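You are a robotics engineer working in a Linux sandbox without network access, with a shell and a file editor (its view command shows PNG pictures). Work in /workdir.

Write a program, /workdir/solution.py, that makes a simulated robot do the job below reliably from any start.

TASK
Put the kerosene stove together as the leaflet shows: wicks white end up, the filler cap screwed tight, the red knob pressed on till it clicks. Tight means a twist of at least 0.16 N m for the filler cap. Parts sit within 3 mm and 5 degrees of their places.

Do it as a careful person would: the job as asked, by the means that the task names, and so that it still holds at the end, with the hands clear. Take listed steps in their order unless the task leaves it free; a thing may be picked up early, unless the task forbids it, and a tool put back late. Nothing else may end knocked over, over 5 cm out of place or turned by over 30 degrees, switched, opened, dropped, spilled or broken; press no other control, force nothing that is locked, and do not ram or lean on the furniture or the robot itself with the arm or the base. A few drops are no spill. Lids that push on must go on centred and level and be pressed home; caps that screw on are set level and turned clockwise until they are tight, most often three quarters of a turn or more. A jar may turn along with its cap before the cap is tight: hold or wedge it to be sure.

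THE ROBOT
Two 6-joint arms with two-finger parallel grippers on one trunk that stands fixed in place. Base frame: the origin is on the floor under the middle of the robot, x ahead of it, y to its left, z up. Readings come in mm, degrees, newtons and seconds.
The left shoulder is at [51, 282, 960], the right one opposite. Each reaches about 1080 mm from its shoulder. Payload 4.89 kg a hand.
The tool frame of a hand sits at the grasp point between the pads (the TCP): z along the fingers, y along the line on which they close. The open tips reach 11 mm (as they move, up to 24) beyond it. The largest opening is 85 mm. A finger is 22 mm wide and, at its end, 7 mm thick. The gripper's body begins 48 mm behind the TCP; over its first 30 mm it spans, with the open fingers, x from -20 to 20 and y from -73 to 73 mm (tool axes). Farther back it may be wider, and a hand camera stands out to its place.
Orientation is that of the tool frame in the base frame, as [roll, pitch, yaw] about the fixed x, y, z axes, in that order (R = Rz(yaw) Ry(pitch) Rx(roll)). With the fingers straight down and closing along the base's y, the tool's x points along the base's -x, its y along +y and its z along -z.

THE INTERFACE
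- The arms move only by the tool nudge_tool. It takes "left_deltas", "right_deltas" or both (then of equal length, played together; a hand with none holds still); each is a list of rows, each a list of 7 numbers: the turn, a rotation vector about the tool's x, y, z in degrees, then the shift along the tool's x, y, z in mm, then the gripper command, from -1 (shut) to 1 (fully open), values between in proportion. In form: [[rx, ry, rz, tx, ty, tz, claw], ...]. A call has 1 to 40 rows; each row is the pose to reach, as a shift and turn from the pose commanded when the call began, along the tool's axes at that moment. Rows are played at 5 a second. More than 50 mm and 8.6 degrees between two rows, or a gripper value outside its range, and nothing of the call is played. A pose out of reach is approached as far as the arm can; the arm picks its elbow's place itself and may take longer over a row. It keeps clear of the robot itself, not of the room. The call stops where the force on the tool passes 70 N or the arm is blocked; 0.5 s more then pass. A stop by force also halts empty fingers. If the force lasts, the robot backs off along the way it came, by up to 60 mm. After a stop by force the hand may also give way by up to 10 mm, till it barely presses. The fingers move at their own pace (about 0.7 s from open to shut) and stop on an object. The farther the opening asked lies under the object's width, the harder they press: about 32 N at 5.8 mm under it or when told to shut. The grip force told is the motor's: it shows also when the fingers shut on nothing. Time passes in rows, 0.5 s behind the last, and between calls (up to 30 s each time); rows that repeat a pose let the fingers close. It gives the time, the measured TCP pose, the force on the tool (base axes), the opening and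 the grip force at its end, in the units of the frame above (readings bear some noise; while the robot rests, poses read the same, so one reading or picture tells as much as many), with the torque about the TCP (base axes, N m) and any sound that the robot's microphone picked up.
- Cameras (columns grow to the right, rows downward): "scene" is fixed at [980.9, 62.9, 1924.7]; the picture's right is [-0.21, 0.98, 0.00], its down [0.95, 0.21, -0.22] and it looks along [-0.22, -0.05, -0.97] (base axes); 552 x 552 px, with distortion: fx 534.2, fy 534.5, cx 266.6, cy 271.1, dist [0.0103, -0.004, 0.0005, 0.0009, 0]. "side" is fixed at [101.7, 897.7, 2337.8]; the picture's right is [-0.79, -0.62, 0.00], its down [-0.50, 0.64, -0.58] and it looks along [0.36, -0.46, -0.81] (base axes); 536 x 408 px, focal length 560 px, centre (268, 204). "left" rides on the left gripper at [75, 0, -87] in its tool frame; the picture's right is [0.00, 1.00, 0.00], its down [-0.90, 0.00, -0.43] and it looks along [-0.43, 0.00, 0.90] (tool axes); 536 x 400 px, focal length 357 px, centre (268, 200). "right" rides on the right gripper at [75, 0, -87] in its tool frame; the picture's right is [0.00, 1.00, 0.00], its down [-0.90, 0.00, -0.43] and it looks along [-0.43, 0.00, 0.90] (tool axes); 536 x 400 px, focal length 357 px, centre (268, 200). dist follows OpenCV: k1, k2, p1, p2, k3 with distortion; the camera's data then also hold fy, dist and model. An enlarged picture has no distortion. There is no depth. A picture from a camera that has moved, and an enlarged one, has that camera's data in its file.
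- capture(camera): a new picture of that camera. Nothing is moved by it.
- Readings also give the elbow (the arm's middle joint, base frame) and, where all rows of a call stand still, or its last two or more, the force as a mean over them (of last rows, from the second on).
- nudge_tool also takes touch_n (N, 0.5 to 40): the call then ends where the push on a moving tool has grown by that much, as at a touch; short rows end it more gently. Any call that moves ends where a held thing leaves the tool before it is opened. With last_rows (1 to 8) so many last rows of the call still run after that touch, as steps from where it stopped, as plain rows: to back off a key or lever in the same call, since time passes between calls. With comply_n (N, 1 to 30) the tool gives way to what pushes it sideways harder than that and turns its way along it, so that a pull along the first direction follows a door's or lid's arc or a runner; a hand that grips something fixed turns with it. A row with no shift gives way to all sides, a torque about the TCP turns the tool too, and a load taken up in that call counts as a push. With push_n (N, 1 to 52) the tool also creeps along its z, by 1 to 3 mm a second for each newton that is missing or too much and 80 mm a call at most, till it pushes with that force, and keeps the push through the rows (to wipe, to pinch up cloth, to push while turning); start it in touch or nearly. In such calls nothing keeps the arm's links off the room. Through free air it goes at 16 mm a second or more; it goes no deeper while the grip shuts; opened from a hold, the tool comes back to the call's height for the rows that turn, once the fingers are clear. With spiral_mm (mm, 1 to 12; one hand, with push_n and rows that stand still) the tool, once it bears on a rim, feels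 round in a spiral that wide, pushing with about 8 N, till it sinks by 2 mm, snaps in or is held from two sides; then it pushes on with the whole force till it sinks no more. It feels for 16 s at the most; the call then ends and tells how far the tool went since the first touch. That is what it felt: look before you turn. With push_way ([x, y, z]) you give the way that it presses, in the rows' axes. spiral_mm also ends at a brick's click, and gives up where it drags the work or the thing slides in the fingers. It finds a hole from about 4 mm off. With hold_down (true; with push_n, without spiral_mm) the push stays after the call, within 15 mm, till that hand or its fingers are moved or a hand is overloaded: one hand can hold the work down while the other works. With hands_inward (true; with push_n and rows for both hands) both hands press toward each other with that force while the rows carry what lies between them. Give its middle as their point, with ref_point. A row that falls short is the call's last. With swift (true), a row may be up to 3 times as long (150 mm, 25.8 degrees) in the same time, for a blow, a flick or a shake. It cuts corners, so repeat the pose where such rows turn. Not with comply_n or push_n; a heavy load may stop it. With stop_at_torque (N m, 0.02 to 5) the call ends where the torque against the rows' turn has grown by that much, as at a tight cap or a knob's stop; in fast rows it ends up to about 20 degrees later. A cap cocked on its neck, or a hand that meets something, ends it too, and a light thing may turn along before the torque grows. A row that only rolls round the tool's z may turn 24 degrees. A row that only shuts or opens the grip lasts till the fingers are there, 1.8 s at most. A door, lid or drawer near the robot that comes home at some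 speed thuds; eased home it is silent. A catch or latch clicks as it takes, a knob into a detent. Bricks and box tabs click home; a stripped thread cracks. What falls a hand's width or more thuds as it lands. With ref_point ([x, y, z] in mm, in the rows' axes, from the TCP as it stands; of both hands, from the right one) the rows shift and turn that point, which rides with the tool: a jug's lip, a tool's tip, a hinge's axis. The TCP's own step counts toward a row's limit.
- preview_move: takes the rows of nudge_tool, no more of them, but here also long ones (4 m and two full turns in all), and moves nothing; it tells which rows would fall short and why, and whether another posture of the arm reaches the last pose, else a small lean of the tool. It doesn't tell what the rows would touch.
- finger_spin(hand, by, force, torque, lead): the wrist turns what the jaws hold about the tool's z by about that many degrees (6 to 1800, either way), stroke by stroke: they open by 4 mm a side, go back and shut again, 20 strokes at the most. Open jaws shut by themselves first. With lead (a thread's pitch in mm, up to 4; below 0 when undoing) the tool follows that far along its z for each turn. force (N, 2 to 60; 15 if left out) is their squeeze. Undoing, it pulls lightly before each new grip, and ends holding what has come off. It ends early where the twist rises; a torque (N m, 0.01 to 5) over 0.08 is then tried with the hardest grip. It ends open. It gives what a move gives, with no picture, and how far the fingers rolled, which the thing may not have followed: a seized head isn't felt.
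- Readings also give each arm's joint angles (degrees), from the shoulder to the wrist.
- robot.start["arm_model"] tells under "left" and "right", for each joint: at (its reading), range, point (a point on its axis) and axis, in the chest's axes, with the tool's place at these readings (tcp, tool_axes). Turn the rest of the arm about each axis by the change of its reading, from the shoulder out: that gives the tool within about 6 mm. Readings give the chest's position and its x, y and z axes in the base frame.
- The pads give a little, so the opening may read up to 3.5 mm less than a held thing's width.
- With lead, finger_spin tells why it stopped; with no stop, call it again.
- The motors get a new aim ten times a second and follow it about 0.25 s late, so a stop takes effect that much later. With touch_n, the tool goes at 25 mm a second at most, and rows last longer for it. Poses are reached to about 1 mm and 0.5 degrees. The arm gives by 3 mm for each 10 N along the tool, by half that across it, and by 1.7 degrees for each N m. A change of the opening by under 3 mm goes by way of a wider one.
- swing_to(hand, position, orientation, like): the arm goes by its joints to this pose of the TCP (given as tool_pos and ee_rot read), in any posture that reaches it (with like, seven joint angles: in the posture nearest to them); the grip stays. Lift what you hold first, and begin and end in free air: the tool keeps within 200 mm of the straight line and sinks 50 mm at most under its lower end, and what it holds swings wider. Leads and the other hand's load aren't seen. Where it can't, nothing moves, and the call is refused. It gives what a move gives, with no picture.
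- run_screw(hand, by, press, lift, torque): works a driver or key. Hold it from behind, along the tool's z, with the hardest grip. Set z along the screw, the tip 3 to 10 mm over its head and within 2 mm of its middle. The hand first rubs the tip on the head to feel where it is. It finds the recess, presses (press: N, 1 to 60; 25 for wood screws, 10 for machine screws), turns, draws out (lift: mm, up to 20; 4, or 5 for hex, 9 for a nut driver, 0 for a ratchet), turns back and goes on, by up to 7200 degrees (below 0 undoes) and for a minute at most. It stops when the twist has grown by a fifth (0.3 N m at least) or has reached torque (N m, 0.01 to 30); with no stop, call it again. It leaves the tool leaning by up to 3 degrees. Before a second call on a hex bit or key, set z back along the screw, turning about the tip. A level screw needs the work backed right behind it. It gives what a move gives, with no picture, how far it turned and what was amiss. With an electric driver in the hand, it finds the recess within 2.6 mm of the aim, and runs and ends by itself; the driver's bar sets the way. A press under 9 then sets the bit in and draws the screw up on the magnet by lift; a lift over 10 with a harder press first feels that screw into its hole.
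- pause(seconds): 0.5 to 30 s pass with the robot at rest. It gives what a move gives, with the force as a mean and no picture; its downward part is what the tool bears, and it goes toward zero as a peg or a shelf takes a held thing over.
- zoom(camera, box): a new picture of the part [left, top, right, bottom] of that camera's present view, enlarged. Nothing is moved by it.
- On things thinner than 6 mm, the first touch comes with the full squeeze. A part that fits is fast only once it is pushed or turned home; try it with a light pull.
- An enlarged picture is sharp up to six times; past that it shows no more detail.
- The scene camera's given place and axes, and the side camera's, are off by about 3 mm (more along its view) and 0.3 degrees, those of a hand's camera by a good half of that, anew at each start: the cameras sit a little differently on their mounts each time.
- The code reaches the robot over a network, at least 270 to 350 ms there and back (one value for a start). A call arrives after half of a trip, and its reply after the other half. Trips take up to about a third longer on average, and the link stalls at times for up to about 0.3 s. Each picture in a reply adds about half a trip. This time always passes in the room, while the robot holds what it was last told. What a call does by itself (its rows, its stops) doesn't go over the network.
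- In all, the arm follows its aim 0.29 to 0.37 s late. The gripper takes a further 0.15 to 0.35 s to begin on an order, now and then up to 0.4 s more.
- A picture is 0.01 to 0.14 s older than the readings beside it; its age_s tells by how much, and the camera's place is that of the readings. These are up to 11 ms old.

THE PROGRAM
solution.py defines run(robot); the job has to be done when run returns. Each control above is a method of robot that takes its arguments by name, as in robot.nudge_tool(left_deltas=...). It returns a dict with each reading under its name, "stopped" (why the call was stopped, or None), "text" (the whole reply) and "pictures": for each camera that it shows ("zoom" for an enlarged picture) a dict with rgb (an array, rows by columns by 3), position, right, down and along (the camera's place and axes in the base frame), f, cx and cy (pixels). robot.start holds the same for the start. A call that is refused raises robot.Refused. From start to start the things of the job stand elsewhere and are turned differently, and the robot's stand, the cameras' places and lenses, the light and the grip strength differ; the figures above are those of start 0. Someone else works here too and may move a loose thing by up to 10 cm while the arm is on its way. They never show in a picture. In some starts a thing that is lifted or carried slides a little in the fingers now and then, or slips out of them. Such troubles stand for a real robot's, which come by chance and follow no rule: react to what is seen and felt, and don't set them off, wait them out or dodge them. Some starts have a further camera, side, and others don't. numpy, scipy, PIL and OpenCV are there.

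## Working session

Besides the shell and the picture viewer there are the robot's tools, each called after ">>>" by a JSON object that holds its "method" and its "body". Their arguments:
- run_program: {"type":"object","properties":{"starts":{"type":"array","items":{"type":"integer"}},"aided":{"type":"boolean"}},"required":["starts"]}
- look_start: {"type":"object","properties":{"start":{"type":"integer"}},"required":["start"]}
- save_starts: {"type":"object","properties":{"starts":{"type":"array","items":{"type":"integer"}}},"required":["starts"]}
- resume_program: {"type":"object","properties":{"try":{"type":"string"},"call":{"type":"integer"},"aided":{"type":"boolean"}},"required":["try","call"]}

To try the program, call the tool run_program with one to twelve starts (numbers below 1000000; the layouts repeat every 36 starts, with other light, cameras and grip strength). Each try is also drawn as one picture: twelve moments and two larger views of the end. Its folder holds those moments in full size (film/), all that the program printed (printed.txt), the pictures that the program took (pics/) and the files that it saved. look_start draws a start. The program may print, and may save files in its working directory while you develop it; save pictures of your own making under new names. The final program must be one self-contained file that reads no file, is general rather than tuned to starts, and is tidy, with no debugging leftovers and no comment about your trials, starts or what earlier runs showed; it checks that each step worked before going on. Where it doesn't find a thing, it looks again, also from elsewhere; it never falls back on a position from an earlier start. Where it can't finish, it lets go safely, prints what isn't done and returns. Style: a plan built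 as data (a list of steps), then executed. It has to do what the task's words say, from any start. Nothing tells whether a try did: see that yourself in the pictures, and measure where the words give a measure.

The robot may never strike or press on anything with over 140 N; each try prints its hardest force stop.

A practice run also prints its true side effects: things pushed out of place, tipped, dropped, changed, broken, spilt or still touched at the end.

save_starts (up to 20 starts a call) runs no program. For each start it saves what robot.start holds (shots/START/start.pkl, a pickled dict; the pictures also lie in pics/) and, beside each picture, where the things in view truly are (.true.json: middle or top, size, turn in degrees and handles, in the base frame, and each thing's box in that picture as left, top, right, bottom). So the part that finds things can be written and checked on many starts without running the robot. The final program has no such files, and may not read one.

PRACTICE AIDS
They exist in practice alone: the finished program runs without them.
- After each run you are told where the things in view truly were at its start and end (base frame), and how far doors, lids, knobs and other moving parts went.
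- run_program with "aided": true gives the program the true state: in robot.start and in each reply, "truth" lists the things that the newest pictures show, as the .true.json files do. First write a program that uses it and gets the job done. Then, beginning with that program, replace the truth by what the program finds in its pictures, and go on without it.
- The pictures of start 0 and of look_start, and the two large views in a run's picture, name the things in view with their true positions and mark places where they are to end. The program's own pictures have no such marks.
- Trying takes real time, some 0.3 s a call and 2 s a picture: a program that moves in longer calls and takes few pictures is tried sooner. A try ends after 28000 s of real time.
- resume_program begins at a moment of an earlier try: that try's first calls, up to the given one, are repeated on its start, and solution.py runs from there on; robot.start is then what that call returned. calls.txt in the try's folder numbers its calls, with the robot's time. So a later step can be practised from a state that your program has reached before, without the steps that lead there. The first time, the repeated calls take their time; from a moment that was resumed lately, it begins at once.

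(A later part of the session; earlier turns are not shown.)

```bash
cd /workdir && cat src/p2_sight.py
```

```text
# ------------------------------------------------------------------------------------- pictures

class View:
    """One picture and the camera that took it."""

    def __init__(self, picture, arm=None):
        self.rgb, self.arm = picture['rgb'], arm
        u, _, vt = np.linalg.svd(np.array([picture['right'], picture['down'], picture['along']]).T)
        self.told = Pose(np.array(picture['position'], float), u @ vt)
        self.focal = np.array([picture['f'], picture.get('fy', picture['f'])])
        self.centre = np.array([picture['cx'], picture['cy']]) - 0.5
        self.distortion = picture.get('dist')
        self.size = np.array(self.rgb.shape[1::-1])
        self.hidden = np.zeros(self.rgb.shape[:2], np.uint8)
        self.tones = cv2.GaussianBlur(np.sqrt(self.rgb.astype(np.float32) + 4) * 16, (0, 0), 0.7)
        self.slack = 0.35 if arm and arm.calibrated else 0.8        # how far an outline may be off
        self.fields = {}

    @property
    def camera(self):
        return self.told.shifted(-self.arm.bias) @ self.arm.mount_error if self.arm else self.told

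    def project(self, points, camera=None):
        camera = camera or self.camera
        local = (points - camera.p) @ camera.R
        xy = local[..., :2] / np.maximum(local[..., 2:], 1.0)
        if self.distortion is not None:
            k1, k2, p1, p2, k3 = self.distortion
            x, y = np.moveaxis(np.clip(xy, -1.5, 1.5), -1, 0)
            r2 = x * x + y * y
            gain = 1 + r2 * (k1 + r2 * (k2 + r2 * k3))
            xy = np.stack([x * gain + 2 * p1 * x * y + p2 * (r2 + 2 * x * x),
                           y * gain + p1 * (r2 + 2 * y * y) + 2 * p2 * x * y], -1)
        return self.centre + self.focal * xy

    def scale(self, point):
        """Pixels to the mm at that point."""
        return self.focal[0] / np.linalg.norm(point - self.told.p)

    def at(self, image, pixels):
        spot = np.clip(np.round(pixels).astype(int), 0, self.size - 1)
        return image[spot[..., 1], spot[..., 0]]

    def shows(self, pixels):
        return np.all((pixels > 3) & (pixels < self.size - 4), -1) & (self.at(self.hidden, pixels) == 0)

    def hide(self, bodies):
        """Marks what these convex bodies cover."""
        for corners in bodies:
            if self.camera.inverse()(corners)[:, 2].min() > 20:
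                hull = cv2.convexHull(self.project(corners).astype(np.int32))
                cv2.fillConvexPoly(self.hidden, hull, 1)
                cv2.polylines(self.hidden, [hull], True, 1, 5)

    def edge_field(self, blur):
        """For each pixel a complex number: twice the angle of its edge, near 1 in size if clear."""
        blur = max(round(2 * blur) / 2, 0.5)
        if blur not in self.fields:
            tones = cv2.GaussianBlur(self.tones, (0, 0), blur)
            gx, gy = (cv2.Sobel(tones, cv2.CV_32F, *order, scale=0.125) for order in ((1, 0), (0, 1)))
            edges = ((gx + 1j * gy) ** 2).sum(-1) / ((gx ** 2 + gy ** 2).sum(-1) + 16 / (1 + blur ** 2))
            edges[[0, -1]] = edges[:, [0, -1]] = 0
            self.fields[blur] = edges
        return np.where(self.hidden, 0, self.fields[blur])

    def nearest_edges(self, pixels, normals, reach):
        """Offsets along the normals to the clearest edges within reach, and which were found."""
        steps = np.arange(-reach - 1, reach + 1.01, 0.25)
        rays = pixels[:, None] + steps[:, None] * normals[:, None]
        tones = np.stack([map_coordinates(self.tones[..., channel], [rays[..., 1], rays[..., 0]],
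                                          order=1, mode='nearest') for channel in range(3)], -1)
        slope, steps = np.linalg.norm(tones[:, 4:] - tones[:, :-4], axis=-1), steps[2:-2]
        peak = (slope[:, 1:-1] >= slope[:, :-2]) & (slope[:, 1:-1] > slope[:, 2:])
        merit = peak * slope[:, 1:-1] * np.exp(-(steps[1:-1] / reach) ** 2)
        best, rows = merit.argmax(1) + 1, np.arange(len(pixels))
        before, top, after = (slope[rows, best + k] for k in (-1, 0, 1))
        offsets = steps[best] + 0.125 * (before - after) / np.minimum(before - 2 * top + after, -1e-6)
        return offsets, (merit.max(1) > 0) & (top > 2.5)


def moved(pose, motion, pivot):
    """The pose after a shift (first three) and a turn about the pivot (last three)."""
    turn = rotation(motion[3:])
    return Pose(pivot + turn @ (pose.p - pivot) + motion[:3], turn @ pose.R)


def lattice(**ranges):
    """All motions on a grid, from (reach, step) for any of x, y, z, rx, ry, rz."""
    axes = [np.arange(-reach, reach + step / 2, step)
            for reach, step in (ranges.get(name, (0, 1)) for name in ('x', 'y', 'z', 'rx', 'ry', 'rz'))]
    return np.stack(np.meshgrid(*axes, indexing='ij'), -1).reshape(-1, 6)


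def shifts(frame, **ranges):
    """All shifts on a grid along the axes of a frame."""
    return lattice(**ranges) @ np.kron(np.eye(2), frame.R.T)


class Match:
    """Lays the outline of a part over pictures of it, in which other things may cover it."""

    def __init__(self, kind, views, others=()):
        self.kind, self.views, self.others = kind, views, others

    def traces(self, pose):
        """For each view: the outline's visible points, their pixels and their normals there."""
        for view in self.views:
            eye = view.camera.p
            curves = self.kind.outline(pose.inverse()(eye))
            if not curves:
                continue
            points = np.vstack(curves)
            ahead = points + 0.1 * unit(np.vstack([np.gradient(curve, axis=0) for curve in curves]))
            pixels = view.project(pose(points))
            normals = unit(view.project(pose(ahead)) - pixels)[:, ::-1] * [1, -1]
            seen = view.shows(pixels) & ~Thing(self.kind, pose).covers(eye, pose(points), -1.0)
            for other in self.others:
                seen &= ~other.covers(eye, pose(points), 0.8)
            if seen.sum() > 5:
                yield view, points[seen], pixels[seen], normals[seen]

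    def scores(self, pose, motions, pivot, tolerance):
        """For each motion, how well the moved outline lies on edges (up to 1)."""
        turns, total, count = rotation(motions[:, 3:]).transpose(0, 2, 1), np.zeros(len(motions)), 0
        for view, points, _, normals in self.traces(pose):
            edges = view.edge_field(tolerance * view.scale(pose.p))
            for some in (slice(k, k + 500) for k in range(0, len(motions), 500)):
                places = (pose(points) - pivot) @ turns[some] + (pivot + motions[some, None, :3])
                total[some] += (view.at(edges, view.project(places)) @ (normals @ [1, -1j]) ** 2).real
            count += len(points)
        return total / max(count, 20)

    def search(self, poses, motions, pivot, tolerance):
        """The best that the motions make of any of the poses."""
        scores = np.array([self.scores(pose, motions, pivot, tolerance) for pose in poses])
        start, motion = np.unravel_index(scores.argmax(), scores.shape)
        return moved(poses[start], motions[motion], pivot)

    def merit(self, pose, tolerance):
        return self.scores(pose, lattice(), pose.p, tolerance)[0]

    def roam(self, poses):
        """The best that a random search, narrowing in rounds, makes of any of the poses."""
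        kind, random = self.kind, np.random.default_rng(0)
        turn = np.degrees(1 / max(kind.size, 30))
        for spread, keep in ((8.0, 16), (4.0, 8), (2.0, 4), (1.0, 1)):
            motions = np.vstack([np.zeros(6), random.normal(0, spread * np.repeat([1, turn], 3), (3000, 6))])
            tolerance = 0.4 + spread / 4
            poses = [self.search([pose], motions, pose(kind.middle), tolerance) for pose in poses]
            poses = sorted(poses, key=lambda pose: -self.merit(pose, tolerance))[:keep]
        return poses[0]

    def tint(self, tint, points):
        """How strong a tint is at these points."""
        return np.mean([np.median(np.log(view.at(view.tones, view.project(points))) @ tint) for view in self.views])

    def extent(self, pose):
        """How many points of the outline are in sight."""
        return sum(len(points) for _, points, _, _ in self.traces(pose))

    def sightings(self, pose, reach):
        """The edges found within so many mm of the outline."""
        found = []
        for view, points, pixels, normals in self.traces(pose):
            offsets, good = view.nearest_edges(pixels, normals, max(1.5, reach * view.scale(pose.p)))
            found.append((view, points[good], (pixels + offsets[:, None] * normals)[good], normals[good]))
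        return found

    @staticmethod
    def misses(pose, sightings):
        return np.concatenate([np.zeros(0)] + [((view.project(pose(points)) - pixels) * normals).sum(1)
                                               for view, points, pixels, normals in sightings])

    def refine(self, pose, freedom, pivot, reaches=(2.0, 1.0, 0.6)):
        """Fits the pose; freedom tells how far it may be off in each of the six motions."""
        basis = np.diag(np.array(freedom, float))
        basis = basis[basis.any(1)]
        amounts = np.zeros(len(basis))
        for reach in reaches:
            sightings = self.sightings(moved(pose, amounts @ basis, pivot), reach)
            amounts = least_squares(
                lambda x: np.append(self.misses(moved(pose, x @ basis, pivot), sightings), 0.7 * x),
                amounts, loss='cauchy', f_scale=max(reach, 0.5), max_nfev=15).x
        return moved(pose, amounts @ basis, pivot)

    def support(self, pose):
        """The share of the visible outline that lies on an edge of the right direction."""
        # A fallen post mirrors the table, which blurs its outline.
        hits, blur = [], 1.3 if self.kind is POST and pose.lean > 55 else 0
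        for view, _, pixels, normals in self.traces(pose):
            slack = max(0.8, max(view.slack, blur) * view.scale(pose.p))
            offsets, good = view.nearest_edges(pixels, normals, 2 * slack)
            edges = view.at(view.edge_field(0.8), pixels + offsets[:, None] * normals)
            aligned = (edges * (normals @ [1, -1j]) ** 2).real > 0.6 * np.abs(edges)
            hits += list(good & aligned & (np.abs(offsets) < slack))
        return sum(hits) / max(len(hits), 20)

    def fit_standing(self, pose, reach, turns=(0,)):
        """Fits a thing that stands flat on the table, up to so far from where it is expected."""
        turn, poses = 4 if self.kind.symmetry else 0, [pose @ standing(ORIGIN, yaw) for yaw in turns]
        pose = self.search(poses, lattice(x=(reach, 1.5), y=(reach, 1.5), rz=(turn, 1)), pose.p, 1.0)
        pose = self.search([pose], lattice(x=(3, 0.5), y=(3, 0.5), rz=(turn / 4, 0.5)), pose.p, 0.4)
        return self.refine(pose, (3, 3, 0, 0, 0, turn / 2), pose.p, (1.5, 1.0, 0.6))

    def fit_turn(self, pose):
        """Fits the tank's turn: its sockets tell it but for quarter turns; spindle and neck are not green."""
        def likelihood(option):
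            green = sum(self.tint(GREEN, option(circle(5, 83, place))) for place in (SPINDLE, NECK))
            return self.support(option) - 0.1 * green

        pose = self.fit_standing(pose, 3, range(0, 90, 6))
        quarters = [pose @ standing(ORIGIN, yaw) for yaw in range(0, 360, 90)]
        return self.fit_standing(max(quarters, key=likelihood), 1.5)

    def fit_stored(self, pose):
        """Fits a wick or a post that leans in its hole. Several pictures also tell where the hole is."""
        lean, off = np.degrees(6 / self.kind.height), (4 * (len(self.views) > 1), 1)
        pose = self.search([pose], lattice(x=off, y=off, rx=(lean, lean / 8), ry=(lean, lean / 8)), pose.p, 0.7)
        return self.refine(pose, (0.5, 0.5, 0, 2, 2, 0), pose.p, (1.2, 0.6))

    def best(self, *poses):
        """The pose that lies best on the edges; the first one unless another is clearly better."""
        return poses[np.argmax([self.support(pose) + 0.03 * (pose is poses[0]) for pose in poses])]

    def polish(self, pose, pivot):
        """Fits all freedoms from near by. A rod is also tried along its length, which its flanks do not tell."""
        freedom = (3, 3, 3, 3, 3, 2 if self.kind.symmetry or pose.lean > 20 else 0)
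        pose = self.refine(pose, freedom, pivot, (1.5, 0.8, 0.5))
        if self.kind not in RODS:
            return pose
        along = self.search([pose], shifts(pose, z=(20, 0.5)), pivot, 0.5)
        return self.best(pose, self.refine(along, freedom, pivot, (0.8, 0.5)))

    def fit_across(self, pose):
        """Fits a part to a single picture, which tells little of its distance if it is thin."""
        fit = self.search([pose], shifts(self.views[0].camera, x=(3, 0.5), y=(3, 0.5)), pose.p, 0.5)
        freedom = np.repeat([self.kind.radius / 25, 0.3], 3)
        return self.best(self.refine(fit, freedom, fit(self.kind.middle), (1.2, 0.8)), pose)

    def fit_free(self, pose, pivot):
        """Fits all freedoms of a part. If it is not near the pose, it may have slid, swung or rolled."""
        lean = np.degrees(1.5 / max(self.kind.height, self.kind.radius, 30))
        fit = self.polish(pose, pivot)
        if self.support(fit) < 0.72:
            motions = lattice(x=(3, 1.5), y=(3, 1.5), z=(12, 1.5), rx=(5 * lean, lean), ry=(5 * lean, lean))
            fit = self.best(fit, self.polish(self.search([pose], motions, pivot, 1.0), pivot))
        if self.support(fit) < 0.62:
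            lower = [pose.shifted(-z * UP) for z in np.linspace(0, min(self.kind.size, 30), 6)]
            fit = self.best(fit, self.polish(self.roam([fit, *lower]), pivot))
        return fit

    def fit_lying(self, pose):
        """Fits a rod that lies flat on the table near that pose. Many places are tried, as its gleam misleads."""
        place, heading = np.array([*pose(self.kind.middle)[:2], TABLE]), bearing(pose.R[:, 2])
        near, fits = lattice(x=(1.5, 0.5), y=(1.5, 0.5), rz=(1, 0.5)), []
        for aside, turn in product(range(-15, 16, 3), np.arange(-10, 11, 2.5)):
            start = self.kind.lying(place + polar(aside, heading + 90), heading + turn)
            fits.append(self.search([start], near, start(self.kind.middle), 0.4))
        return max(fits, key=lambda fit: self.support(fit) + self.rod_colour(fit))

    def rod_colour(self, pose):
        """How well the colours suit a rod, up to 0.3: a wick's foot is brass, a post is unlike either side."""
        scores, weights = [0.0], [1]
        for view, points, _, _ in self.traces(pose):
            tint, axis = Match(self.kind, [view]).tint, pose(points * UP)
            across = 11 * unit(np.cross(pose.R[:, 2], view.told.p - pose.p))
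            if self.kind is WICK:
                score = tint(BRASS, pose(line(3 * UP, 10 * UP))) - tint(BRASS, pose(line(32 * UP, 39 * UP)))
            else:
                score = 1.8 * min(abs(tint(WOOD, axis + aside) - tint(WOOD, axis)) for aside in (across, -across))
            scores.append(score)
            weights.append(len(points))
        return min(np.average(scores, weights=weights), 0.3)

    def hollow_foot(self, pose):
        """How clearly the hole in a part's foot is seen (up to 0.5) or missed (-0.5); 0 if it faces away."""
        rim, shares = Kind('hole', [], lambda eye: hollow(eye, self.kind.bore)), []
        for view in self.views if self.kind.bore else ():
            match = Match(rim, [view], self.others)
            if match.extent(pose) >= 20:
                fit = match.search([pose], shifts(pose, x=(1.5, 0.5), y=(1.5, 0.5)), pose.p, 0.3)
                shares.append(match.support(match.refine(fit, (1, 1, 1, 0, 0, 0), pose.p, (0.6,))))
        return np.mean(shares or 0.5) - 0.5

    def likelihood(self, pose):
        """How well a pose suits the pictures, with what tells the part's ends apart."""
        if self.kind in TUBES:
            return self.support(pose) + 0.5 * np.sign(pose.R[2, 2] - 0.3 * pose.R[0, 2])
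        if self.kind is WICK:
            return self.support(pose) + self.rod_colour(pose)
        if self.kind is POST:
            ends = Match(Kind('ends', POST.solids, post_ends), self.views, self.others)
            return self.support(pose) + self.rod_colour(pose) + ends.support(pose)
        ends = self.hollow_foot(pose) - self.hollow_foot(self.kind.reversed(pose))
        return self.support(pose) + ends + 0.1 * pose.R[2, 2]

    def right_way_round(self, pose):
        """Fits a part both ways round, and tells which end is its top."""
        options = [pose, self.kind.reversed(pose)]
        return max([self.polish(each, each(self.kind.middle)) for each in options] + options, key=self.likelihood)


class Survey:
    """The table as a picture shows it from above, for finding things by their tints."""
    STEP, BORDER = 2.0, 70

    def __init__(self, view):
        self.view, self.layers = view, {}
        self.logs = np.log(view.rgb.astype(np.float32) + 6)
        self.xs, self.ys = np.arange(420, 1320, self.STEP), np.arange(-860, 800, self.STEP)
        self.grid = np.stack(np.meshgrid(self.xs, self.ys, TABLE, indexing='ij'), -1)[:, :, 0]
        top = self.rectified(0)
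        middle = (np.abs(self.grid[..., 0] - 870) < 200) & (np.abs(self.grid[..., 1]) < 480)
        self.colour = np.nanmedian(top[middle], 0)
        self.edge = max(self.near_edge(top[:, np.abs(self.ys - y) < 200]) for y in (-200, 200))

    def rectified(self, z):
        pixels = self.view.project(self.grid + z * UP).astype(np.float32)
        return cv2.remap(self.logs, pixels[..., 0], pixels[..., 1], cv2.INTER_LINEAR,
                         borderValue=(np.nan,) * 3)

    def near_edge(self, strip):
        """Where the dark floor gives way to the table."""
        rise = np.nan_to_num(strip[4:, :, 1] - strip[:-4, :, 1])
        return self.xs[2:-2][np.median(rise, 1)[self.xs[2:-2] < 800].argmax()]

    def layer(self, tint, z):
        """How strong the tint is at that height, and how much the colour there is the table's."""
        if (tuple(tint), z) not in self.layers:
            logs = np.nan_to_num(self.rectified(z) - self.colour)
            cast = np.hypot(0.6 * (logs[..., 0] - logs[..., 1]), logs[..., 1] - logs[..., 2])
            bare = np.clip(1.7 - cast / 0.1, 0.4, 1) if tint is not GREEN else np.ones_like(cast)
            self.layers[tuple(tint), z] = logs @ tint.astype(np.float32), bare
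        return self.layers[tuple(tint), z]

    def tint_scores(self, kind, yaw, cells):
        """How well the probes of a kind stand out from the table, for each of the cells."""
        def shifted(image, offset):
            steps = np.round(turn @ offset / self.STEP).astype(int)
            return image[tuple(slice(c.start + k, c.stop + k, c.step) for c, k in zip(cells, steps))]

        total, turn = 0, rotation(yaw * UP)
        for tint, point, beside in kind.probes:
            own, best = shifted(self.layer(tint, point[2])[0], point), -0.5
            for spot in beside:
                other, bare = (shifted(image, spot) for image in self.layer(tint, spot[2]))
                best = np.maximum(best, np.minimum(own - other, 1) * bare)
            total = total + best
        return total / len(kind.probes)

    def candidates(self, kind, others, count):
        """The best places for such a thing on the table, clear of the others, with their scores."""
        whole = [slice(self.BORDER, len(axis) - self.BORDER, 2) for axis in (self.xs, self.ys)]
        places = self.grid[tuple(whole)]
        yaws = np.linspace(0, kind.symmetry, 18 if kind.symmetry == 180 else 1, False)
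        score = np.max([self.tint_scores(kind, yaw, whole) for yaw in yaws], 0)
        score[places[..., 0] < self.edge] = -1
        for other in others:
            score[other.room(places) < 0.7 * kind.solids[0].outer] = -1
        for _ in range(count):
            cell = np.unravel_index(score.argmax(), score.shape)
            score[flat(places - places[cell]) < 40] = -1
            near = [slice(c.start + 2 * k - 2, c.start + 2 * k + 3) for c, k in zip(whole, cell)]
            yaws = np.arange(0, kind.symmetry or 1, 3.0)
            fine = np.array([self.tint_scores(kind, yaw, near) for yaw in yaws])
            weights = np.exp((fine - fine.max()) / 0.02)
            place = np.average(self.grid[tuple(near)].reshape(-1, 3), 0, weights.sum(0).ravel())
            yield float(fine.max()), standing(place, yaws[weights.sum((1, 2)).argmax()])

    def guesses(self, kind, others):
        """Likely places for such a thing, the best first. Tubes have little colour, so outlines count too."""
        found = list(self.candidates(kind, others, 30 if kind is INNER else 8 if kind in TUBES else 2))
        if kind in TUBES:
            match, around = Match(kind, [self.view]), lattice(x=(32, 2), y=(32, 2))
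            fits = [(score, match.search([pose], around, pose.p, 1.5)) for score, pose in found]
            found = [(min(score, 0.46), pose) for score, pose in found[:1]]
            found += [(min(score + 0.3, match.merit(pose, 1.5)), pose) for score, pose in fits
                      if all(other.room(pose.p) > 0.7 * kind.radius for other in others)]
        return [pose for score, pose in sorted(found, key=lambda entry: -entry[0])[:5] if score > 0.45]
```

```bash
cd /workdir; cat dev/lt.sh; cat dev/lv.py; cat dev/t_w.py; cat dev/t_mc.py; cat dev/lib.py; ls dev
```

```text
run 043 results: 6/8 had a failed step (lying post: descend stopped; inner chimney lying: forearm blocked; wick between things; wick upside down in hole not found; 'does not reach high enough')
ALWAYS finish with a run of ./build.sh final (last run counts if time runs out)
run 044 final build (=old/src_v6) 235,236 2/2
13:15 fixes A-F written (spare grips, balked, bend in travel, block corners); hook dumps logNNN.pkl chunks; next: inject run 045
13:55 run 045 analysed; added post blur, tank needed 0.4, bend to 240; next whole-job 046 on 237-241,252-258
#!/bin/bash
# lt.sh RUN_START from to   (e.g. 18_2)
r=${1%_*}; s=${1#*_}
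sed -n "/$2/,/$3/p" /workdir/runs/$(printf %03d $r)_start$s/log.txt | sed -E "s/\{'touch_n': ([0-9.]+)\}/T\1/; s/ +/ /g; s/\[ /[/g" | uniq | cut -c1-${4:-220}
# view log pictures: lv.py RUN ids(py expr) [cols] [scale] [raw]
import sys, pickle, glob, cv2, numpy as np
run = sys.argv[1]
d = '/workdir/runs/%03d_start%s' % (int(run.split('_')[0]), run.split('_')[1])
L = [e for f in sorted(glob.glob(d + '/log*.pkl')) for e in pickle.load(open(f, 'rb'))]
ids = eval(sys.argv[2]); ids = [ids] if isinstance(ids, int) else list(ids)
cols = int(sys.argv[3]) if len(sys.argv) > 3 else 2
sc = float(sys.argv[4]) if len(sys.argv) > 4 else 1.5
raw = len(sys.argv) > 5
ims = []
for i in ids:
    e = L[i]; im = cv2.imdecode(e['png'], 1)[..., ::-1].copy()
    h, w = im.shape[:2]; s = sc * 536 / w
    im = cv2.resize(im, None, fx=s, fy=s, interpolation=cv2.INTER_CUBIC)
    txt = f"{i % len(L)} {e['arm']} "
    last = {}
    for f in e['fits']: last[f['kind']] = f
    for n, f in enumerate(last.values()):
        txt += f"{f['kind'][:6]} {f['s']:.2f} "
        if raw: continue
        col = [(0, 255, 255), (255, 0, 255), (0, 255, 0)][n % 3]
        for p in f['pix']:
            cv2.circle(im, tuple(int(v) for v in np.round(((p + .5) * s - .5) * 16)), 16, col, -1, cv2.LINE_AA, 4)
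    if last and not raw:
        hid = np.unpackbits(f['hidden'])[:h * w].reshape(h, w)
        cs, _ = cv2.findContours(cv2.resize(hid, im.shape[1::-1], interpolation=cv2.INTER_NEAREST), cv2.RETR_LIST, cv2.CHAIN_APPROX_SIMPLE)
        cv2.drawContours(im, cs, -1, (255, 128, 0), 1)
    cv2.putText(im, txt, (4, 14), 0, 0.5, (0, 0, 0), 3); cv2.putText(im, txt, (4, 14), 0, 0.5, (255, 255, 255), 1)
    ims.append(im)
H = max(i.shape[0] for i in ims); W = max(i.shape[1] for i in ims)
rows = -(-len(ims) // cols); out = np.zeros((rows * H, min(cols, len(ims)) * W, 3), np.uint8)
for k, im in enumerate(ims):
    y, x = k // cols * H, k % cols * W; out[y:y + im.shape[0], x:x + im.shape[1]] = im
cv2.imwrite('/tmp/v.png', out); print(out.shape)
from world import *
import time
class Done(Exception): pass
def show(job,t,seat):
    def d(p,g): return p and f'{p[0].name} head {heading_of(p[1]):.0f} lean {180-p[1].lean:.0f} tilt {p[2]} crowd {Clutter(job.placed()).crowding(p[0],p[1],g.approach,t):.0f} over {p[0].overhang(p[1]):.0f}'
    def grasp(thing,goal,g,lift): raise Done(f'{"direct" if g is t.kind.grip else "spare"} tips {g.tips} {d(job.plan_grasp(thing,goal,g,lift),g)} -> {goal(t.kind.middle).round()} to {bearing(goal.R[:,2]):.0f} lean {goal.lean:.0f}')
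    def travel(arm,tool,gap=None): raise Done(f'drag {arm.name} {tool.p.round()}')
    job.grasp,job.travel=grasp,travel
    for o in job.things:
        if o.kind is t.kind and o is not t and not o.seat: o.seat='x'
    t0=time.time()
    try: job.pick(seat)
    except (Done,Trouble) as e: return f'{e} {time.time()-t0:.0f}s'
if __name__=='__main__':
  for run,txt,kind,mid,head in [('43_3','post 1: the left hand was stopped',POST,(756,183,746),-71),('43_6','hand was stopped',POST,(807,227,746),-58),('43_9','stopped on its way',INNER,(628,-380,768),-105),
    ('43_12','met something',WICK,(638,-156,744),-98),('43_12','no way to get at',WICK,(745,-156,744),-103),('43_12','no way to get at',WICK,(747.5,-156,744),-103),('43_18','high enough',WICK,(776,-214,744),164)]:
    T=open('/workdir/runs/043_start%s/log.txt'%run.split('_')[1]).read()
    if txt not in T: txt='hand was stopped'
    job,seat=world(run,txt); t=lay(job,kind,mid,head); print(run,seat.kind.name,show(job,t,seat))
from t_w import *
import collections
kind=dict(w=WICK,p=POST)[sys.argv[1]]; rng=np.random.default_rng(1); C=collections.Counter()
runs=[f'42_{s}' for s in (217,224,225,226,227,228,229,230,231,232,233,234)]; t0=time.time()
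while time.time()-t0<240:
    run=rng.choice(runs); k=rng.integers(1,9 if kind is WICK else 5)
    T=open(f'/workdir/runs/042_start{run[3:]}/log.txt').read(); i=T.index(f'== put {kind.name} {k} in'); i=T.index('\n',i)
    job,seat=world(run,T[i:i+80])
    block=job.things[3 if kind is WICK else 4]
    while True:
        share=rng.choice([0,rng.random()]); mid=block.pose.p+share*(job.tank.pose.p-block.pose.p)+[*rng.normal(0,55,2),kind.radius]; head=rng.uniform(-180,180)
        t=lay(job,kind,mid,head); pts=t.pose(line(ORIGIN,2*kind.middle,20))
        room=min(s.beside(pts,o.pose).min() for o in job.placed(but=t) if o.on is None for s in o.kind.solids)-kind.radius
        if room>-2 and mid[0]>job.edge+10: break
    r=show(job,t,seat); C[' '.join(r.split()[:3 if 'tips' in r else 1])]+=1
    if not r.startswith(('direct','spare')): print(run,k,mid.round(),round(head),'room',round(room),r,flush=True)
print(C)
import pickle, glob, sys
exec(''.join(open(f'/workdir/src/{f}').read() for f in ('p1_parts.py', 'p2_sight.py', 'p3_arm.py', 'p4_bench.py', 'p5_job.py')))
np.set_printoptions(suppress=True, precision=2, linewidth=200)
def load(run): return [e for f in sorted(glob.glob('/workdir/runs/%03d_start%s/log*.pkl' % (int(run.split('_')[0]), run.split('_')[1]))) for e in pickle.load(open(f, 'rb'))]
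def view(L, i, k=-1):
    e = L[i]; v = View({**e['pic'], 'rgb': cv2.imdecode(e['png'], 1)}); v.id = i; v.slack = 0.35 if e['arm'] else 0.8
    if 'cam' in e: v.told = Pose(*e['cam'])
    if e['fits']:
        f = e['fits'][k]; v.told = Pose(*f['cam']); h, w = v.hidden.shape
        v.hidden = np.unpackbits(f['hidden'])[:h * w].reshape(h, w).copy()
    return v
def pose_of(L, i, k=-1): f = L[i]['fits'][k]; return Pose(f['p'], f['R'])
def draw(match, pose, s=1.5):
    ims = []
    for v in match.views:
        im = cv2.resize(v.rgb, None, fx=s, fy=s, interpolation=cv2.INTER_CUBIC)
        for t in Match(match.kind, [v], match.others).traces(pose):
            for p in t[2]: cv2.circle(im, tuple(int(x) for x in np.round(((p + .5) * s - .5) * 16)), 14, (0, 255, 255), -1, cv2.LINE_AA, 4)
        ims.append(im)
    return ims
def sheet(ims, cols=3, name='/tmp/v.png', scale=1):
    H = max(i.shape[0] for i in ims); W = max(i.shape[1] for i in ims)
    out = np.zeros((-(-len(ims) // cols) * H, min(cols, len(ims)) * W, 3), np.uint8)
    for k, im in enumerate(ims):
        y, x = k // cols * H, k % cols * W; out[y:y + im.shape[0], x:x + im.shape[1]] = im
    cv2.imwrite(name, cv2.resize(out, None, fx=scale, fy=scale, interpolation=cv2.INTER_AREA)[..., ::-1])
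def fitshape(make, par, views, pose, floor=-np.inf, reaches=(1.2, 0.8, 0.5, 0.4), free=(1, 1, 0, 0, 0, 0), fixed=()):
    """make(par) -> outline function with a constant number of points."""
    names = [n for n in par if n not in fixed]; x0 = np.array([par[n] for n in names], float); x = np.r_[np.zeros(6), x0]; free = np.array(free)
    def pts(x, v):
        P = moved(pose, x[:6] * free, pose.p); C = make({**par, **dict(zip(names, x[6:]))})(pose.inverse()(v.camera.p))
        return P(np.vstack(C)), P(np.vstack(C) + .1 * unit(np.vstack([np.gradient(c, axis=0) for c in C])))
    for reach in reaches:
        obs = []
        for v in views:
            a, b = pts(x, v); pix = v.project(a); n = unit(v.project(b) - pix)[:, ::-1] * [1, -1]
            o, g = v.nearest_edges(pix, n, max(1.5, reach * v.scale(pose.p))); g &= v.shows(pix) & (a[:, 2] > floor)
            obs.append((v, pix + o[:, None] * n, n, g))
        res = lambda x: np.concatenate([((v.project(pts(x, v)[0]) - e) * n).sum(1)[g] / v.scale(pose.p) * 3 for v, e, n, g in obs] + [0.3 * (x[6:] - x0), 0.01 * x[:6]])
        x = least_squares(res, x, loss='cauchy', f_scale=reach, max_nfev=30).x
    par = {**par, **dict(zip(names, x[6:].round(2).tolist()))}; P = moved(pose, x[:6] * free, pose.p)
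    m = Match(Kind('k', [], make(par)), views, floor)
    print(par, P.p, f'lean {P.lean:.1f} yaw {P.yaw:.1f} support', [round(Match(m.kind, [v], floor).support(P), 2) for v in views])
    return draw(m, P, 1.2)
a.py
c1.py
c2.py
crop.py
cut.py
drops.py
dry.py
dz.py
e1.py
e2.py
e3.py
e4.py
e5.py
e6.py
e7.py
e8.py
ed.py
f1.py
f2.py
f3.py
flip.py
haul.py
he.pkl
held.py
hook.py
inject.py
lay.pkl
lib.py
lm.py
lt.sh
lv.py
m1.py
m2.py
m3.py
m4.py
m5.py
meas.py
mkres.py
msg.sh
near.py
resume.py
s1.py
s2.py
s3.py
stat.py
stats.py
t1.py
t_bore.py
t_bore2.py
t_bore3.py
t_cal.py
t_haul.py
t_lead.py
t_lead2.py
t_mc.py
t_post.py
t_post2.py
t_reach.py
t_sh.py
t_turn.py
t_u.py
t_w.py
t_wall.py
tr.py
w.py
wicks.py
world.py
x0.py
x1.py
x2.py
```

```bash
cd /workdir && ls runs/046_start252 | head -30; cat runs/046_start252/printed.txt | tail -20; grep -n "wick 4" runs/046_start252/log.txt | head; wc -l runs/046_start252/log.txt
```

```text
calls.txt
film
film.png
log.txt
log000.pkl
log001.pkl
log002.pkl
log003.pkl
pics
printed.txt
solution.py
put wick 4 in: the wick slipped out of the fingers #61
put wick 4 in: the wick is not found #198
Not done: put wick 4 in; put wick 5 in; put wick 6 in; put wick 7 in; put wick 8 in; set the inner chimney on; set the flame sprea #198
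END 849s real #198
296:== put wick 4 in (278s real, call 153)
307:put wick 4 in: the wick slipped out of the fingers
1730:put wick 4 in: the wick is not found
1733:Not done: put wick 4 in; put wick 5 in; put wick 6 in; put wick 7 in; put wick 8 in; set the inner chimney on; set the flame spreader on; set the outer chimney on; set the heat shield on; put post 1 in; put post 2 in; put post 3 in; put post 4 in; lay the pan support on; take the hands away
1734 runs/046_start252/log.txt
```

```bash
cd /workdir && sed -n 296,345p runs/046_start252/log.txt | cut -c1-220; grep -n "^ *look\|picture\|#" runs/046_start252/log.txt | sed -n 1,5p | cut -c1-200; cat dev/hook.py; cat dev/world.py; cat dev/inject.py
```

```text
== put wick 4 in (278s real, call 153)
   154r t399 n12 [ 651.4 -286.9  907. ] F[0.3 0.5 0.4] g21.9/0  
   see wick block [59] 0.98/54 [675.3 -235.7 740.0 lean 0.0 yaw 87.4]
   156r t404 n16 [ 651.7 -288.3  833.4] F[ 0.  -0.8  0.4] g21.9/0 {'touch_n': 4} 
   see wick block [60] 1.00/42 [675.1 -235.5 740.0 lean 0.0 yaw 87.3]
   see wick [60] 0.81/42 [653.5 -288.7 745.0 lean 0.3 yaw 87.4]
   158r t408 n9 [ 650.3 -289.4  797.2] F[-0.3 -0.4  0.4] g21.9/0 {'touch_n': 4} 
   159r t409 n2 [ 650.3 -289.3  797.3] F[0.5 0.2 0.2] g7.7/22  
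  GRASP wick right head -3 tilt 8 gap 7.7 hold [ 4.4 -0.  52.1]
   160r t412 n6 [ 650.  -288.3  828.8] F[ 0.6 -0.2 -0.2] g7.7/22 {'touch_n': 12} 
   161r t413 n4 [ 650.7 -288.1  934.3] F[ 0.8 -0.1 -0.8] g0.0/18  
put wick 4 in: the wick slipped out of the fingers
   162l t414 n11 [ 671.6  250.1 1092.7] F[ 0.4 -0.4  0.9] g85.0/0  stopped in row 1 (right hand): the held thing left the tool; the commanded pose is now the measured one
   163l t418 n11 [ 400.5  331.1 1039.3] F[-0.3 -0.7 -0.2] g85.0/0  
   164r t419 n3 [ 649.9 -289.4 1021.2] F[-0.8  0.5 -0.5] g0.0/18  
   165r t422 n11 [ 400.4 -329.  1038.6] F[ 0.3 -0.2 -0.1] g0.0/18  
   see tank [62] 0.94/467 [809.6 14.0 740.0 lean 0.0 yaw 178.3]
   see tank [62] 0.92/476 [809.6 14.0 740.0 lean 0.0 yaw -91.7]
   see tank [62] 0.90/488 [809.6 14.0 740.0 lean 0.0 yaw -1.7]
   see tank [62] 0.91/481 [809.6 14.0 740.0 lean 0.0 yaw 88.3]
   see tank [62] 0.94/467 [809.6 14.0 740.0 lean 0.0 yaw 178.3]
   see heat shield [63] 0.94/132 [947.2 -182.3 740.0 lean 0.0 yaw 0.0]
   see pan support [64] 0.96/218 [872.6 345.0 740.0 lean 0.0 yaw -0.2]
   see wick block [65] 0.81/42 [675.0 -236.8 740.0 lean 0.0 yaw 87.4]
   see post block [66] 1.00/37 [671.0 364.1 740.0 lean 0.0 yaw 87.3]
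   see flame spreader [67] 0.91/97 [784.2 -259.3 740.0 lean 0.0 yaw 0.0]
   see outer chimney [68] 0.86/132 [954.3 -350.6 740.0 lean 0.0 yaw 0.0]
   see inner chimney [69] 0.87/112 [788.2 -355.1 740.0 lean 0.0 yaw 0.0]
   175r t433 n9 [ 635.  -292.1 1037.5] F[ 0.4 -1.7  0.2] g85.2/0  
   177r t436 n8 [ 542.3 -218.4 1019.3] F[0.3 0.  1.4] g85.2/0  
   179r t440 n14 [ 583.1 -399.2 1021.1] F[ 0.2  0.4 -1.2] g85.2/0  
   see wick [70, 71, 72] 0.26/125 [652.9 -288.8 745.0 lean 14.8 yaw 86.3]
   181r t444 n10 [ 400.8 -330.4 1041.9] F[ 0.  -0.2  0.2] g85.2/0  
  LEAD 73 [ 665. -240.] 0.73 [711.2 -252.3 819.0 lean 90.0 yaw 93.8]
  LEAD 74 [ 665. -360.] 0.59 [706.1 -308.1 744.0 lean 90.0 yaw 126.8]
  LEAD 75 [ 785. -240.] 0.64 [716.5 -155.5 819.0 lean 90.0 yaw 95.8]
  LEAD 76 [ 785. -360.] 0.50 [820.4 -334.5 819.0 lean 90.0 yaw -21.2]
  LEAD 77 [ 665. -120.] 0.66 [717.2 -155.3 819.0 lean 90.0 yaw 93.8]
  LEAD 78 [ 665. -480.] 0.51 [624.0 -426.0 819.0 lean 90.0 yaw -71.4]
  LEAD 79 [ 785. -120.] 0.62 [715.8 -155.7 819.0 lean 90.0 yaw -106.2]
  LEAD 80 [ 785. -480.] 0.16 [803.2 -402.5 744.0 lean 90.0 yaw -42.2]
  LEAD 81 [ 905. -240.] 0.60 [879.9 -194.6 744.0 lean 90.0 yaw -53.3]
   191r t466 n12 [ 694.4 -279.9 1072.9] F[0.2 0.5 1.1] g85.2/0  
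   193r t469 n8 [ 642.3 -386.8 1041.2] F[-0.3 -0.3 -0.5] g85.2/0  
   195r t472 n6 [ 710.8 -319.1 1073.4] F[-0.5  0.6  1. ] g85.2/0  
   see wick [82, 83, 84] 0.25/124 [695.7 -283.2 760.5 lean 16.4 yaw -96.5]
   see wick [82, 83, 84] 0.30/63 [696.9 -283.0 751.7 lean 14.8 yaw -96.4]
   see wick [82, 83, 84] 0.16/95 [689.5 -293.8 799.2 lean 161.9 yaw 83.0]
   see wick [82, 83, 84] 0.46/46 [690.8 -291.3 788.2 lean 163.4 yaw 83.2]
   see wick [82, 83, 84] 0.30/63 [696.9 -283.0 751.7 lean 14.8 yaw -96.4]


# ===== practice logging (not part of the final program) =====
import pickle, time, traceback, re
np.set_printoptions(suppress=True, precision=1, linewidth=200)
TXT = open('log.txt', 'w'); _print = print
def print(*a):
    _print(*a, file=TXT, flush=True)
    if not str(a[0]).startswith((' ', '==')) and not CTX.get('quiet'): _print(*[str(x)[:130] for x in a], f'#{len(LOG)}')
LOG = []; T0 = time.time(); CTX = {'step': '', 'calls': 0}
def _f(p): return f'[{p.p[0]:.1f} {p.p[1]:.1f} {p.p[2]:.1f} lean {p.lean:.1f} yaw {p.yaw:.1f}]'
def _extra(rep):
    extra = [l[:260] for l in rep['text'].split('\n') if l and not l.startswith(('left_', 'right_', 'time_s', 'chest', 'left joints', 'right joints'))]
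    return re.sub(r'stopped in row (\d+) .{0,14} the force on the tool changed by as much as was asked[^|]*', r'TOUCH@\1', ' | '.join(extra))
class Spy:
    def __init__(self, robot): self.r = robot; self.start = robot.start; self.Refused = robot.Refused
    def __getattr__(self, name):
        def call(**k):
            rep = getattr(self.r, name)(**k); CTX['calls'] += 1; CTX['truth'] = rep.get('truth')
            if name in ('nudge_tool', 'finger_spin'):
                h = k.get('hand') or ('left' if 'left_deltas' in k else 'right'); rows = k.get(h + '_deltas', [])
                g = {x: y for x, y in k.items() if not x.endswith('deltas') and x not in ('push_way', 'hand')}
                print(f"   {CTX['calls']}{h[0]} t{rep['time_s']:.0f} n{len(rows)} {np.array(rep[h + '_tool_pos'])} F{np.array(rep[h + '_force'])} g{rep[h + '_finger_gap']}/{rep[h + '_grip_force']:.0f} {g or ''} {_extra(rep)}")
            return rep
        return call
_vinit = View.__init__
def vinit(self, picture, arm=None):
    _vinit(self, picture, arm); self.id = len(LOG)
    ok, jpg = cv2.imencode('.png', self.rgb)
    LOG.append(dict(truth=CTX.get('truth'), step=CTX['step'], png=jpg, pic={k: v for k, v in picture.items() if k != 'rgb'}, arm=arm and arm.name, fits=[], cam=(self.camera.p, self.camera.R),
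                    things=[(t.kind.name, t.pose.p, t.pose.R) for t in (CTX['job'].things if 'job' in CTX else []) if t.known], tool=arm and (arm.pose.p, arm.pose.R, arm.opening)))
View.__init__ = vinit
_support = Match.support
def support(self, pose):
    s = _support(self, pose); n = 0
    for v in self.views:
        pix = np.vstack([np.zeros((0, 2))] + [t[2] for t in Match(self.kind, [v], self.others).traces(pose)]).astype('f4'); n += len(pix)
        LOG[v.id]['fits'].append(dict(kind=self.kind.name, p=pose.p, R=pose.R, s=s, views=[w.id for w in self.views], hidden=np.packbits(v.hidden), cam=(v.camera.p, v.camera.R), pix=pix))
    line = f'   see {self.kind.name} {[v.id for v in self.views]} {s:.2f}/{n} {_f(pose)}'
    if line != CTX.get('last'): print(line)
    CTX['last'] = line
    return s
Match.support = support
_guesses = Survey.guesses
def guesses(self, kind, others):
    r = _guesses(self, kind, others); print(f'   survey {kind.name}', [p.p[:2].astype(int).tolist() for p in r]); return r
Survey.guesses = guesses
def wrapm(name, after):
    f = getattr(Job, name)
    def g(self, *a, **k):
        r = f(self, *a, **k); after(self, r, *a, **k); return r
    setattr(Job, name, g)
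wrapm('calibrate', lambda j, r, arm: print('  CAL', arm.name, arm.bias, arm.mount_error.p, rotation_vector(arm.mount_error.R).round(2).tolist(), _f(j.tank.pose), 'scene', j.scene_error))
wrapm('grasp', lambda j, r, t, *a, **k: print('  GRASP', t.kind.name, r.name, f'head {heading_of(r.pose):.0f} tilt {180-r.pose.lean:.0f} gap {r.opening} hold', t.place.p))
wrapm('sits', lambda j, r, arm, t: print('  SITS', t.kind.name, r, t.pose.p - j.seat_pose(t.seat).p, f'lean {t.pose.lean:.1f}'))
wrapm('lead', lambda j, r, t, look, tile: print('  LEAD', len(LOG) - 1, tile[:2], f'{r[0]:.2f}', r[1] and _f(r[1])))
def _truth(t):
    c = [x for x in CTX.get('truth') or [] if t.kind.name in x['name']]
    if not c: return ''
    x = min(c, key=lambda x: np.linalg.norm(x['centre'] - t.middle)); return f"err {t.middle - x['centre']} tilt {x['tilt']}"
wrapm('seek', lambda j, r, t: print('found', t.kind.name, 'on', t.on and t.on.kind.name, t.middle.astype(int), f'lean {t.pose.lean:.0f} to {bearing(t.pose.R[:, 2]):.0f}', _truth(t)))
wrapm('put', lambda j, r, arm, on, place: print('put on', on and on.kind.name, _f(place)))
_measure = Job.measure
def measure(self, thing, views, *a, **k):
    arm = thing.held; b = thing.place
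    r = _measure(self, thing, views, *a, **k)
    if arm:
        pv = b.inverse()([0, 0, 15]); d = thing.place(pv) - b(pv); w = rotation_vector(thing.place.R @ b.R.T)
        print('  HELD', thing.kind.name, r, 'slid', d, 'turn', w, 'BIG' * int(np.abs(d).max() > 2.5 or np.abs(w[:2]).max() > 4))
    return r
Job.measure = measure
def _dump():
    for k in range(max(CTX.get('dumped', 0) - 50, 0) // 50 * 50, len(LOG), 50): pickle.dump(LOG[k:k + 50], open(f'log{k // 50:03d}.pkl', 'wb'))
    CTX['dumped'] = len(LOG)
_attempt = Job.attempt
def attempt(self, step):
    CTX['step'] = step.title; CTX['job'] = self
    if CTX.get('dump'): _dump()
    print(f'== {step.title} ({time.time() - T0:.0f}s real, call {CTX["calls"]})')
    return _attempt(self, step)
Job.attempt = attempt
_run = run
def run(robot):
    try:
        _run(Spy(robot))
    except Exception:
        _print(traceback.format_exc()[-1200:])
    _dump()
    print(f'END {time.time() - T0:.0f}s real')
# offline world for planning tests
import sys; sys.path.insert(0,'/workdir/dev')
from lib import *
import re, types
def world(run, upto):
    """Job with the things where the log last saw them before that text, and the seats filled so far."""
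    s=int(run.split('_')[1]); start=pickle.load(open(f'/workdir/shots/{s%36 if s%36<20 else 0}/start.pkl','rb'))
    job=Job(types.SimpleNamespace(start=start)); job.edge=Survey(job.whole_scene).edge
    T=open('/workdir/runs/%03d_start%d/log.txt'%(int(run.split('_')[0]),s)).read(); T=T[:T.index(upto)]
    for t in job.things[:10]:
        m=[m for m in re.findall(r'see '+t.kind.name+r' \[\d+\] ([\d.]+)/\d+ \[(\S+) (\S+) 740.0 lean 0.0 yaw (\S+)\]',T) if float(m[0])>0.7]
        if t.kind is TANK: yaw=float(re.findall(r'see tank \[\d+\] [\d.]+/\d+ \[\S+ \S+ (?:739\.\d|740\.[1-9]) lean 0.0 yaw (\S+)\]',T)[-1])
        t.place,t.lost=standing([float(m[-1][1]),float(m[-1][2]),740],yaw if t.kind is TANK else float(m[-1][3])),False
    steps=re.findall(r'== (.*) \(',T)[:-1]
    for st in PLAN:
        if st.arguments and st.title in steps:
            seat=st.arguments[0]; t=min((t for t in job.things if t.kind is seat.kind and not t.seat),key=lambda t:t.pose.p[0]+0.3*abs(t.pose.p[1])); t.on,t.place,t.seat=job.tank,standing(seat.place),seat
    for a in job.arms: a.calibrated=True
    return job, next(st.arguments[0] for st in PLAN if st.title==re.findall(r'== (.*) \(',T)[-1])
def lay(job,kind,middle,heading,k=0):
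    t=[t for t in job.things if t.kind is kind and not t.seat][k]; t.on=None; t.place=kind.lying(np.array(middle,float)-kind.radius*UP,heading); return t

CTX['dump'] = True
CHANCE = {'wick': 0.3, 'post': 0.3}
def _run(robot):
    job = Job(robot); rng = np.random.default_rng(int(abs(robot.start['left_tool_pos'][0]) * 10) + SEED); done = set(); inner = robot.r; mode = {}
    CTX['quiet'] = True
    class Dropper:
        def __getattr__(self, name): return getattr(inner, name)
        def nudge_tool(self, **k):
            for arm in job.arms:
                rows = k.get(arm.name + '_deltas'); t = arm.load
                if not (rows and t and t.seat) or t in done: continue
                way = arm.aim.R @ rows[-1][3:6]
                if mode.setdefault(t, rng.random() < 0.75) and way[2] > 50 or flat(way) > 60:
                    done.add(t)
                    if rng.random() < CHANCE.get(t.kind.name, 0.45):
                        n = int(rng.integers(0, min(len(rows), 4))); wide = (t.kind.grip.width + 4) / 42.5 - 1
                        rows = rows[:n + 3] + [rows[min(n + 2, len(rows) - 1)]] * 3
                        rows = [r[:6] + [wide if i >= n else -1.0] for i, r in enumerate(rows)]
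                        rows = (rows + [rows[-1][:6] + [-1.0]] * 5)[:40]
                        rep = dict(inner.nudge_tool(**{arm.name + '_deltas': rows})); print('DROP', t.kind.name, f'row {n}')
                        return rep
            return inner.nudge_tool(**k)
    robot.r = Dropper(); ok = bad = 0
    for index, step in enumerate(PLAN):
        if job.attempt(step): ok += 1; continue
        print('FAILED', step.title); _print('FAILED', step.title); bad += 1
        job.give_up()
        for t in job.things[1:]:
            if t.lost: job.things.remove(t)
        if index < 3 or job.tank.lost or bad > 1: break
    _print('steps', ok, 'failed', bad)
SEED = 0
```

```bash
cd /workdir && python dev/lv.py 46_252 "[60,61,62,63]" 2 1.3 raw
```

```text
(1394, 1394, 3)
```

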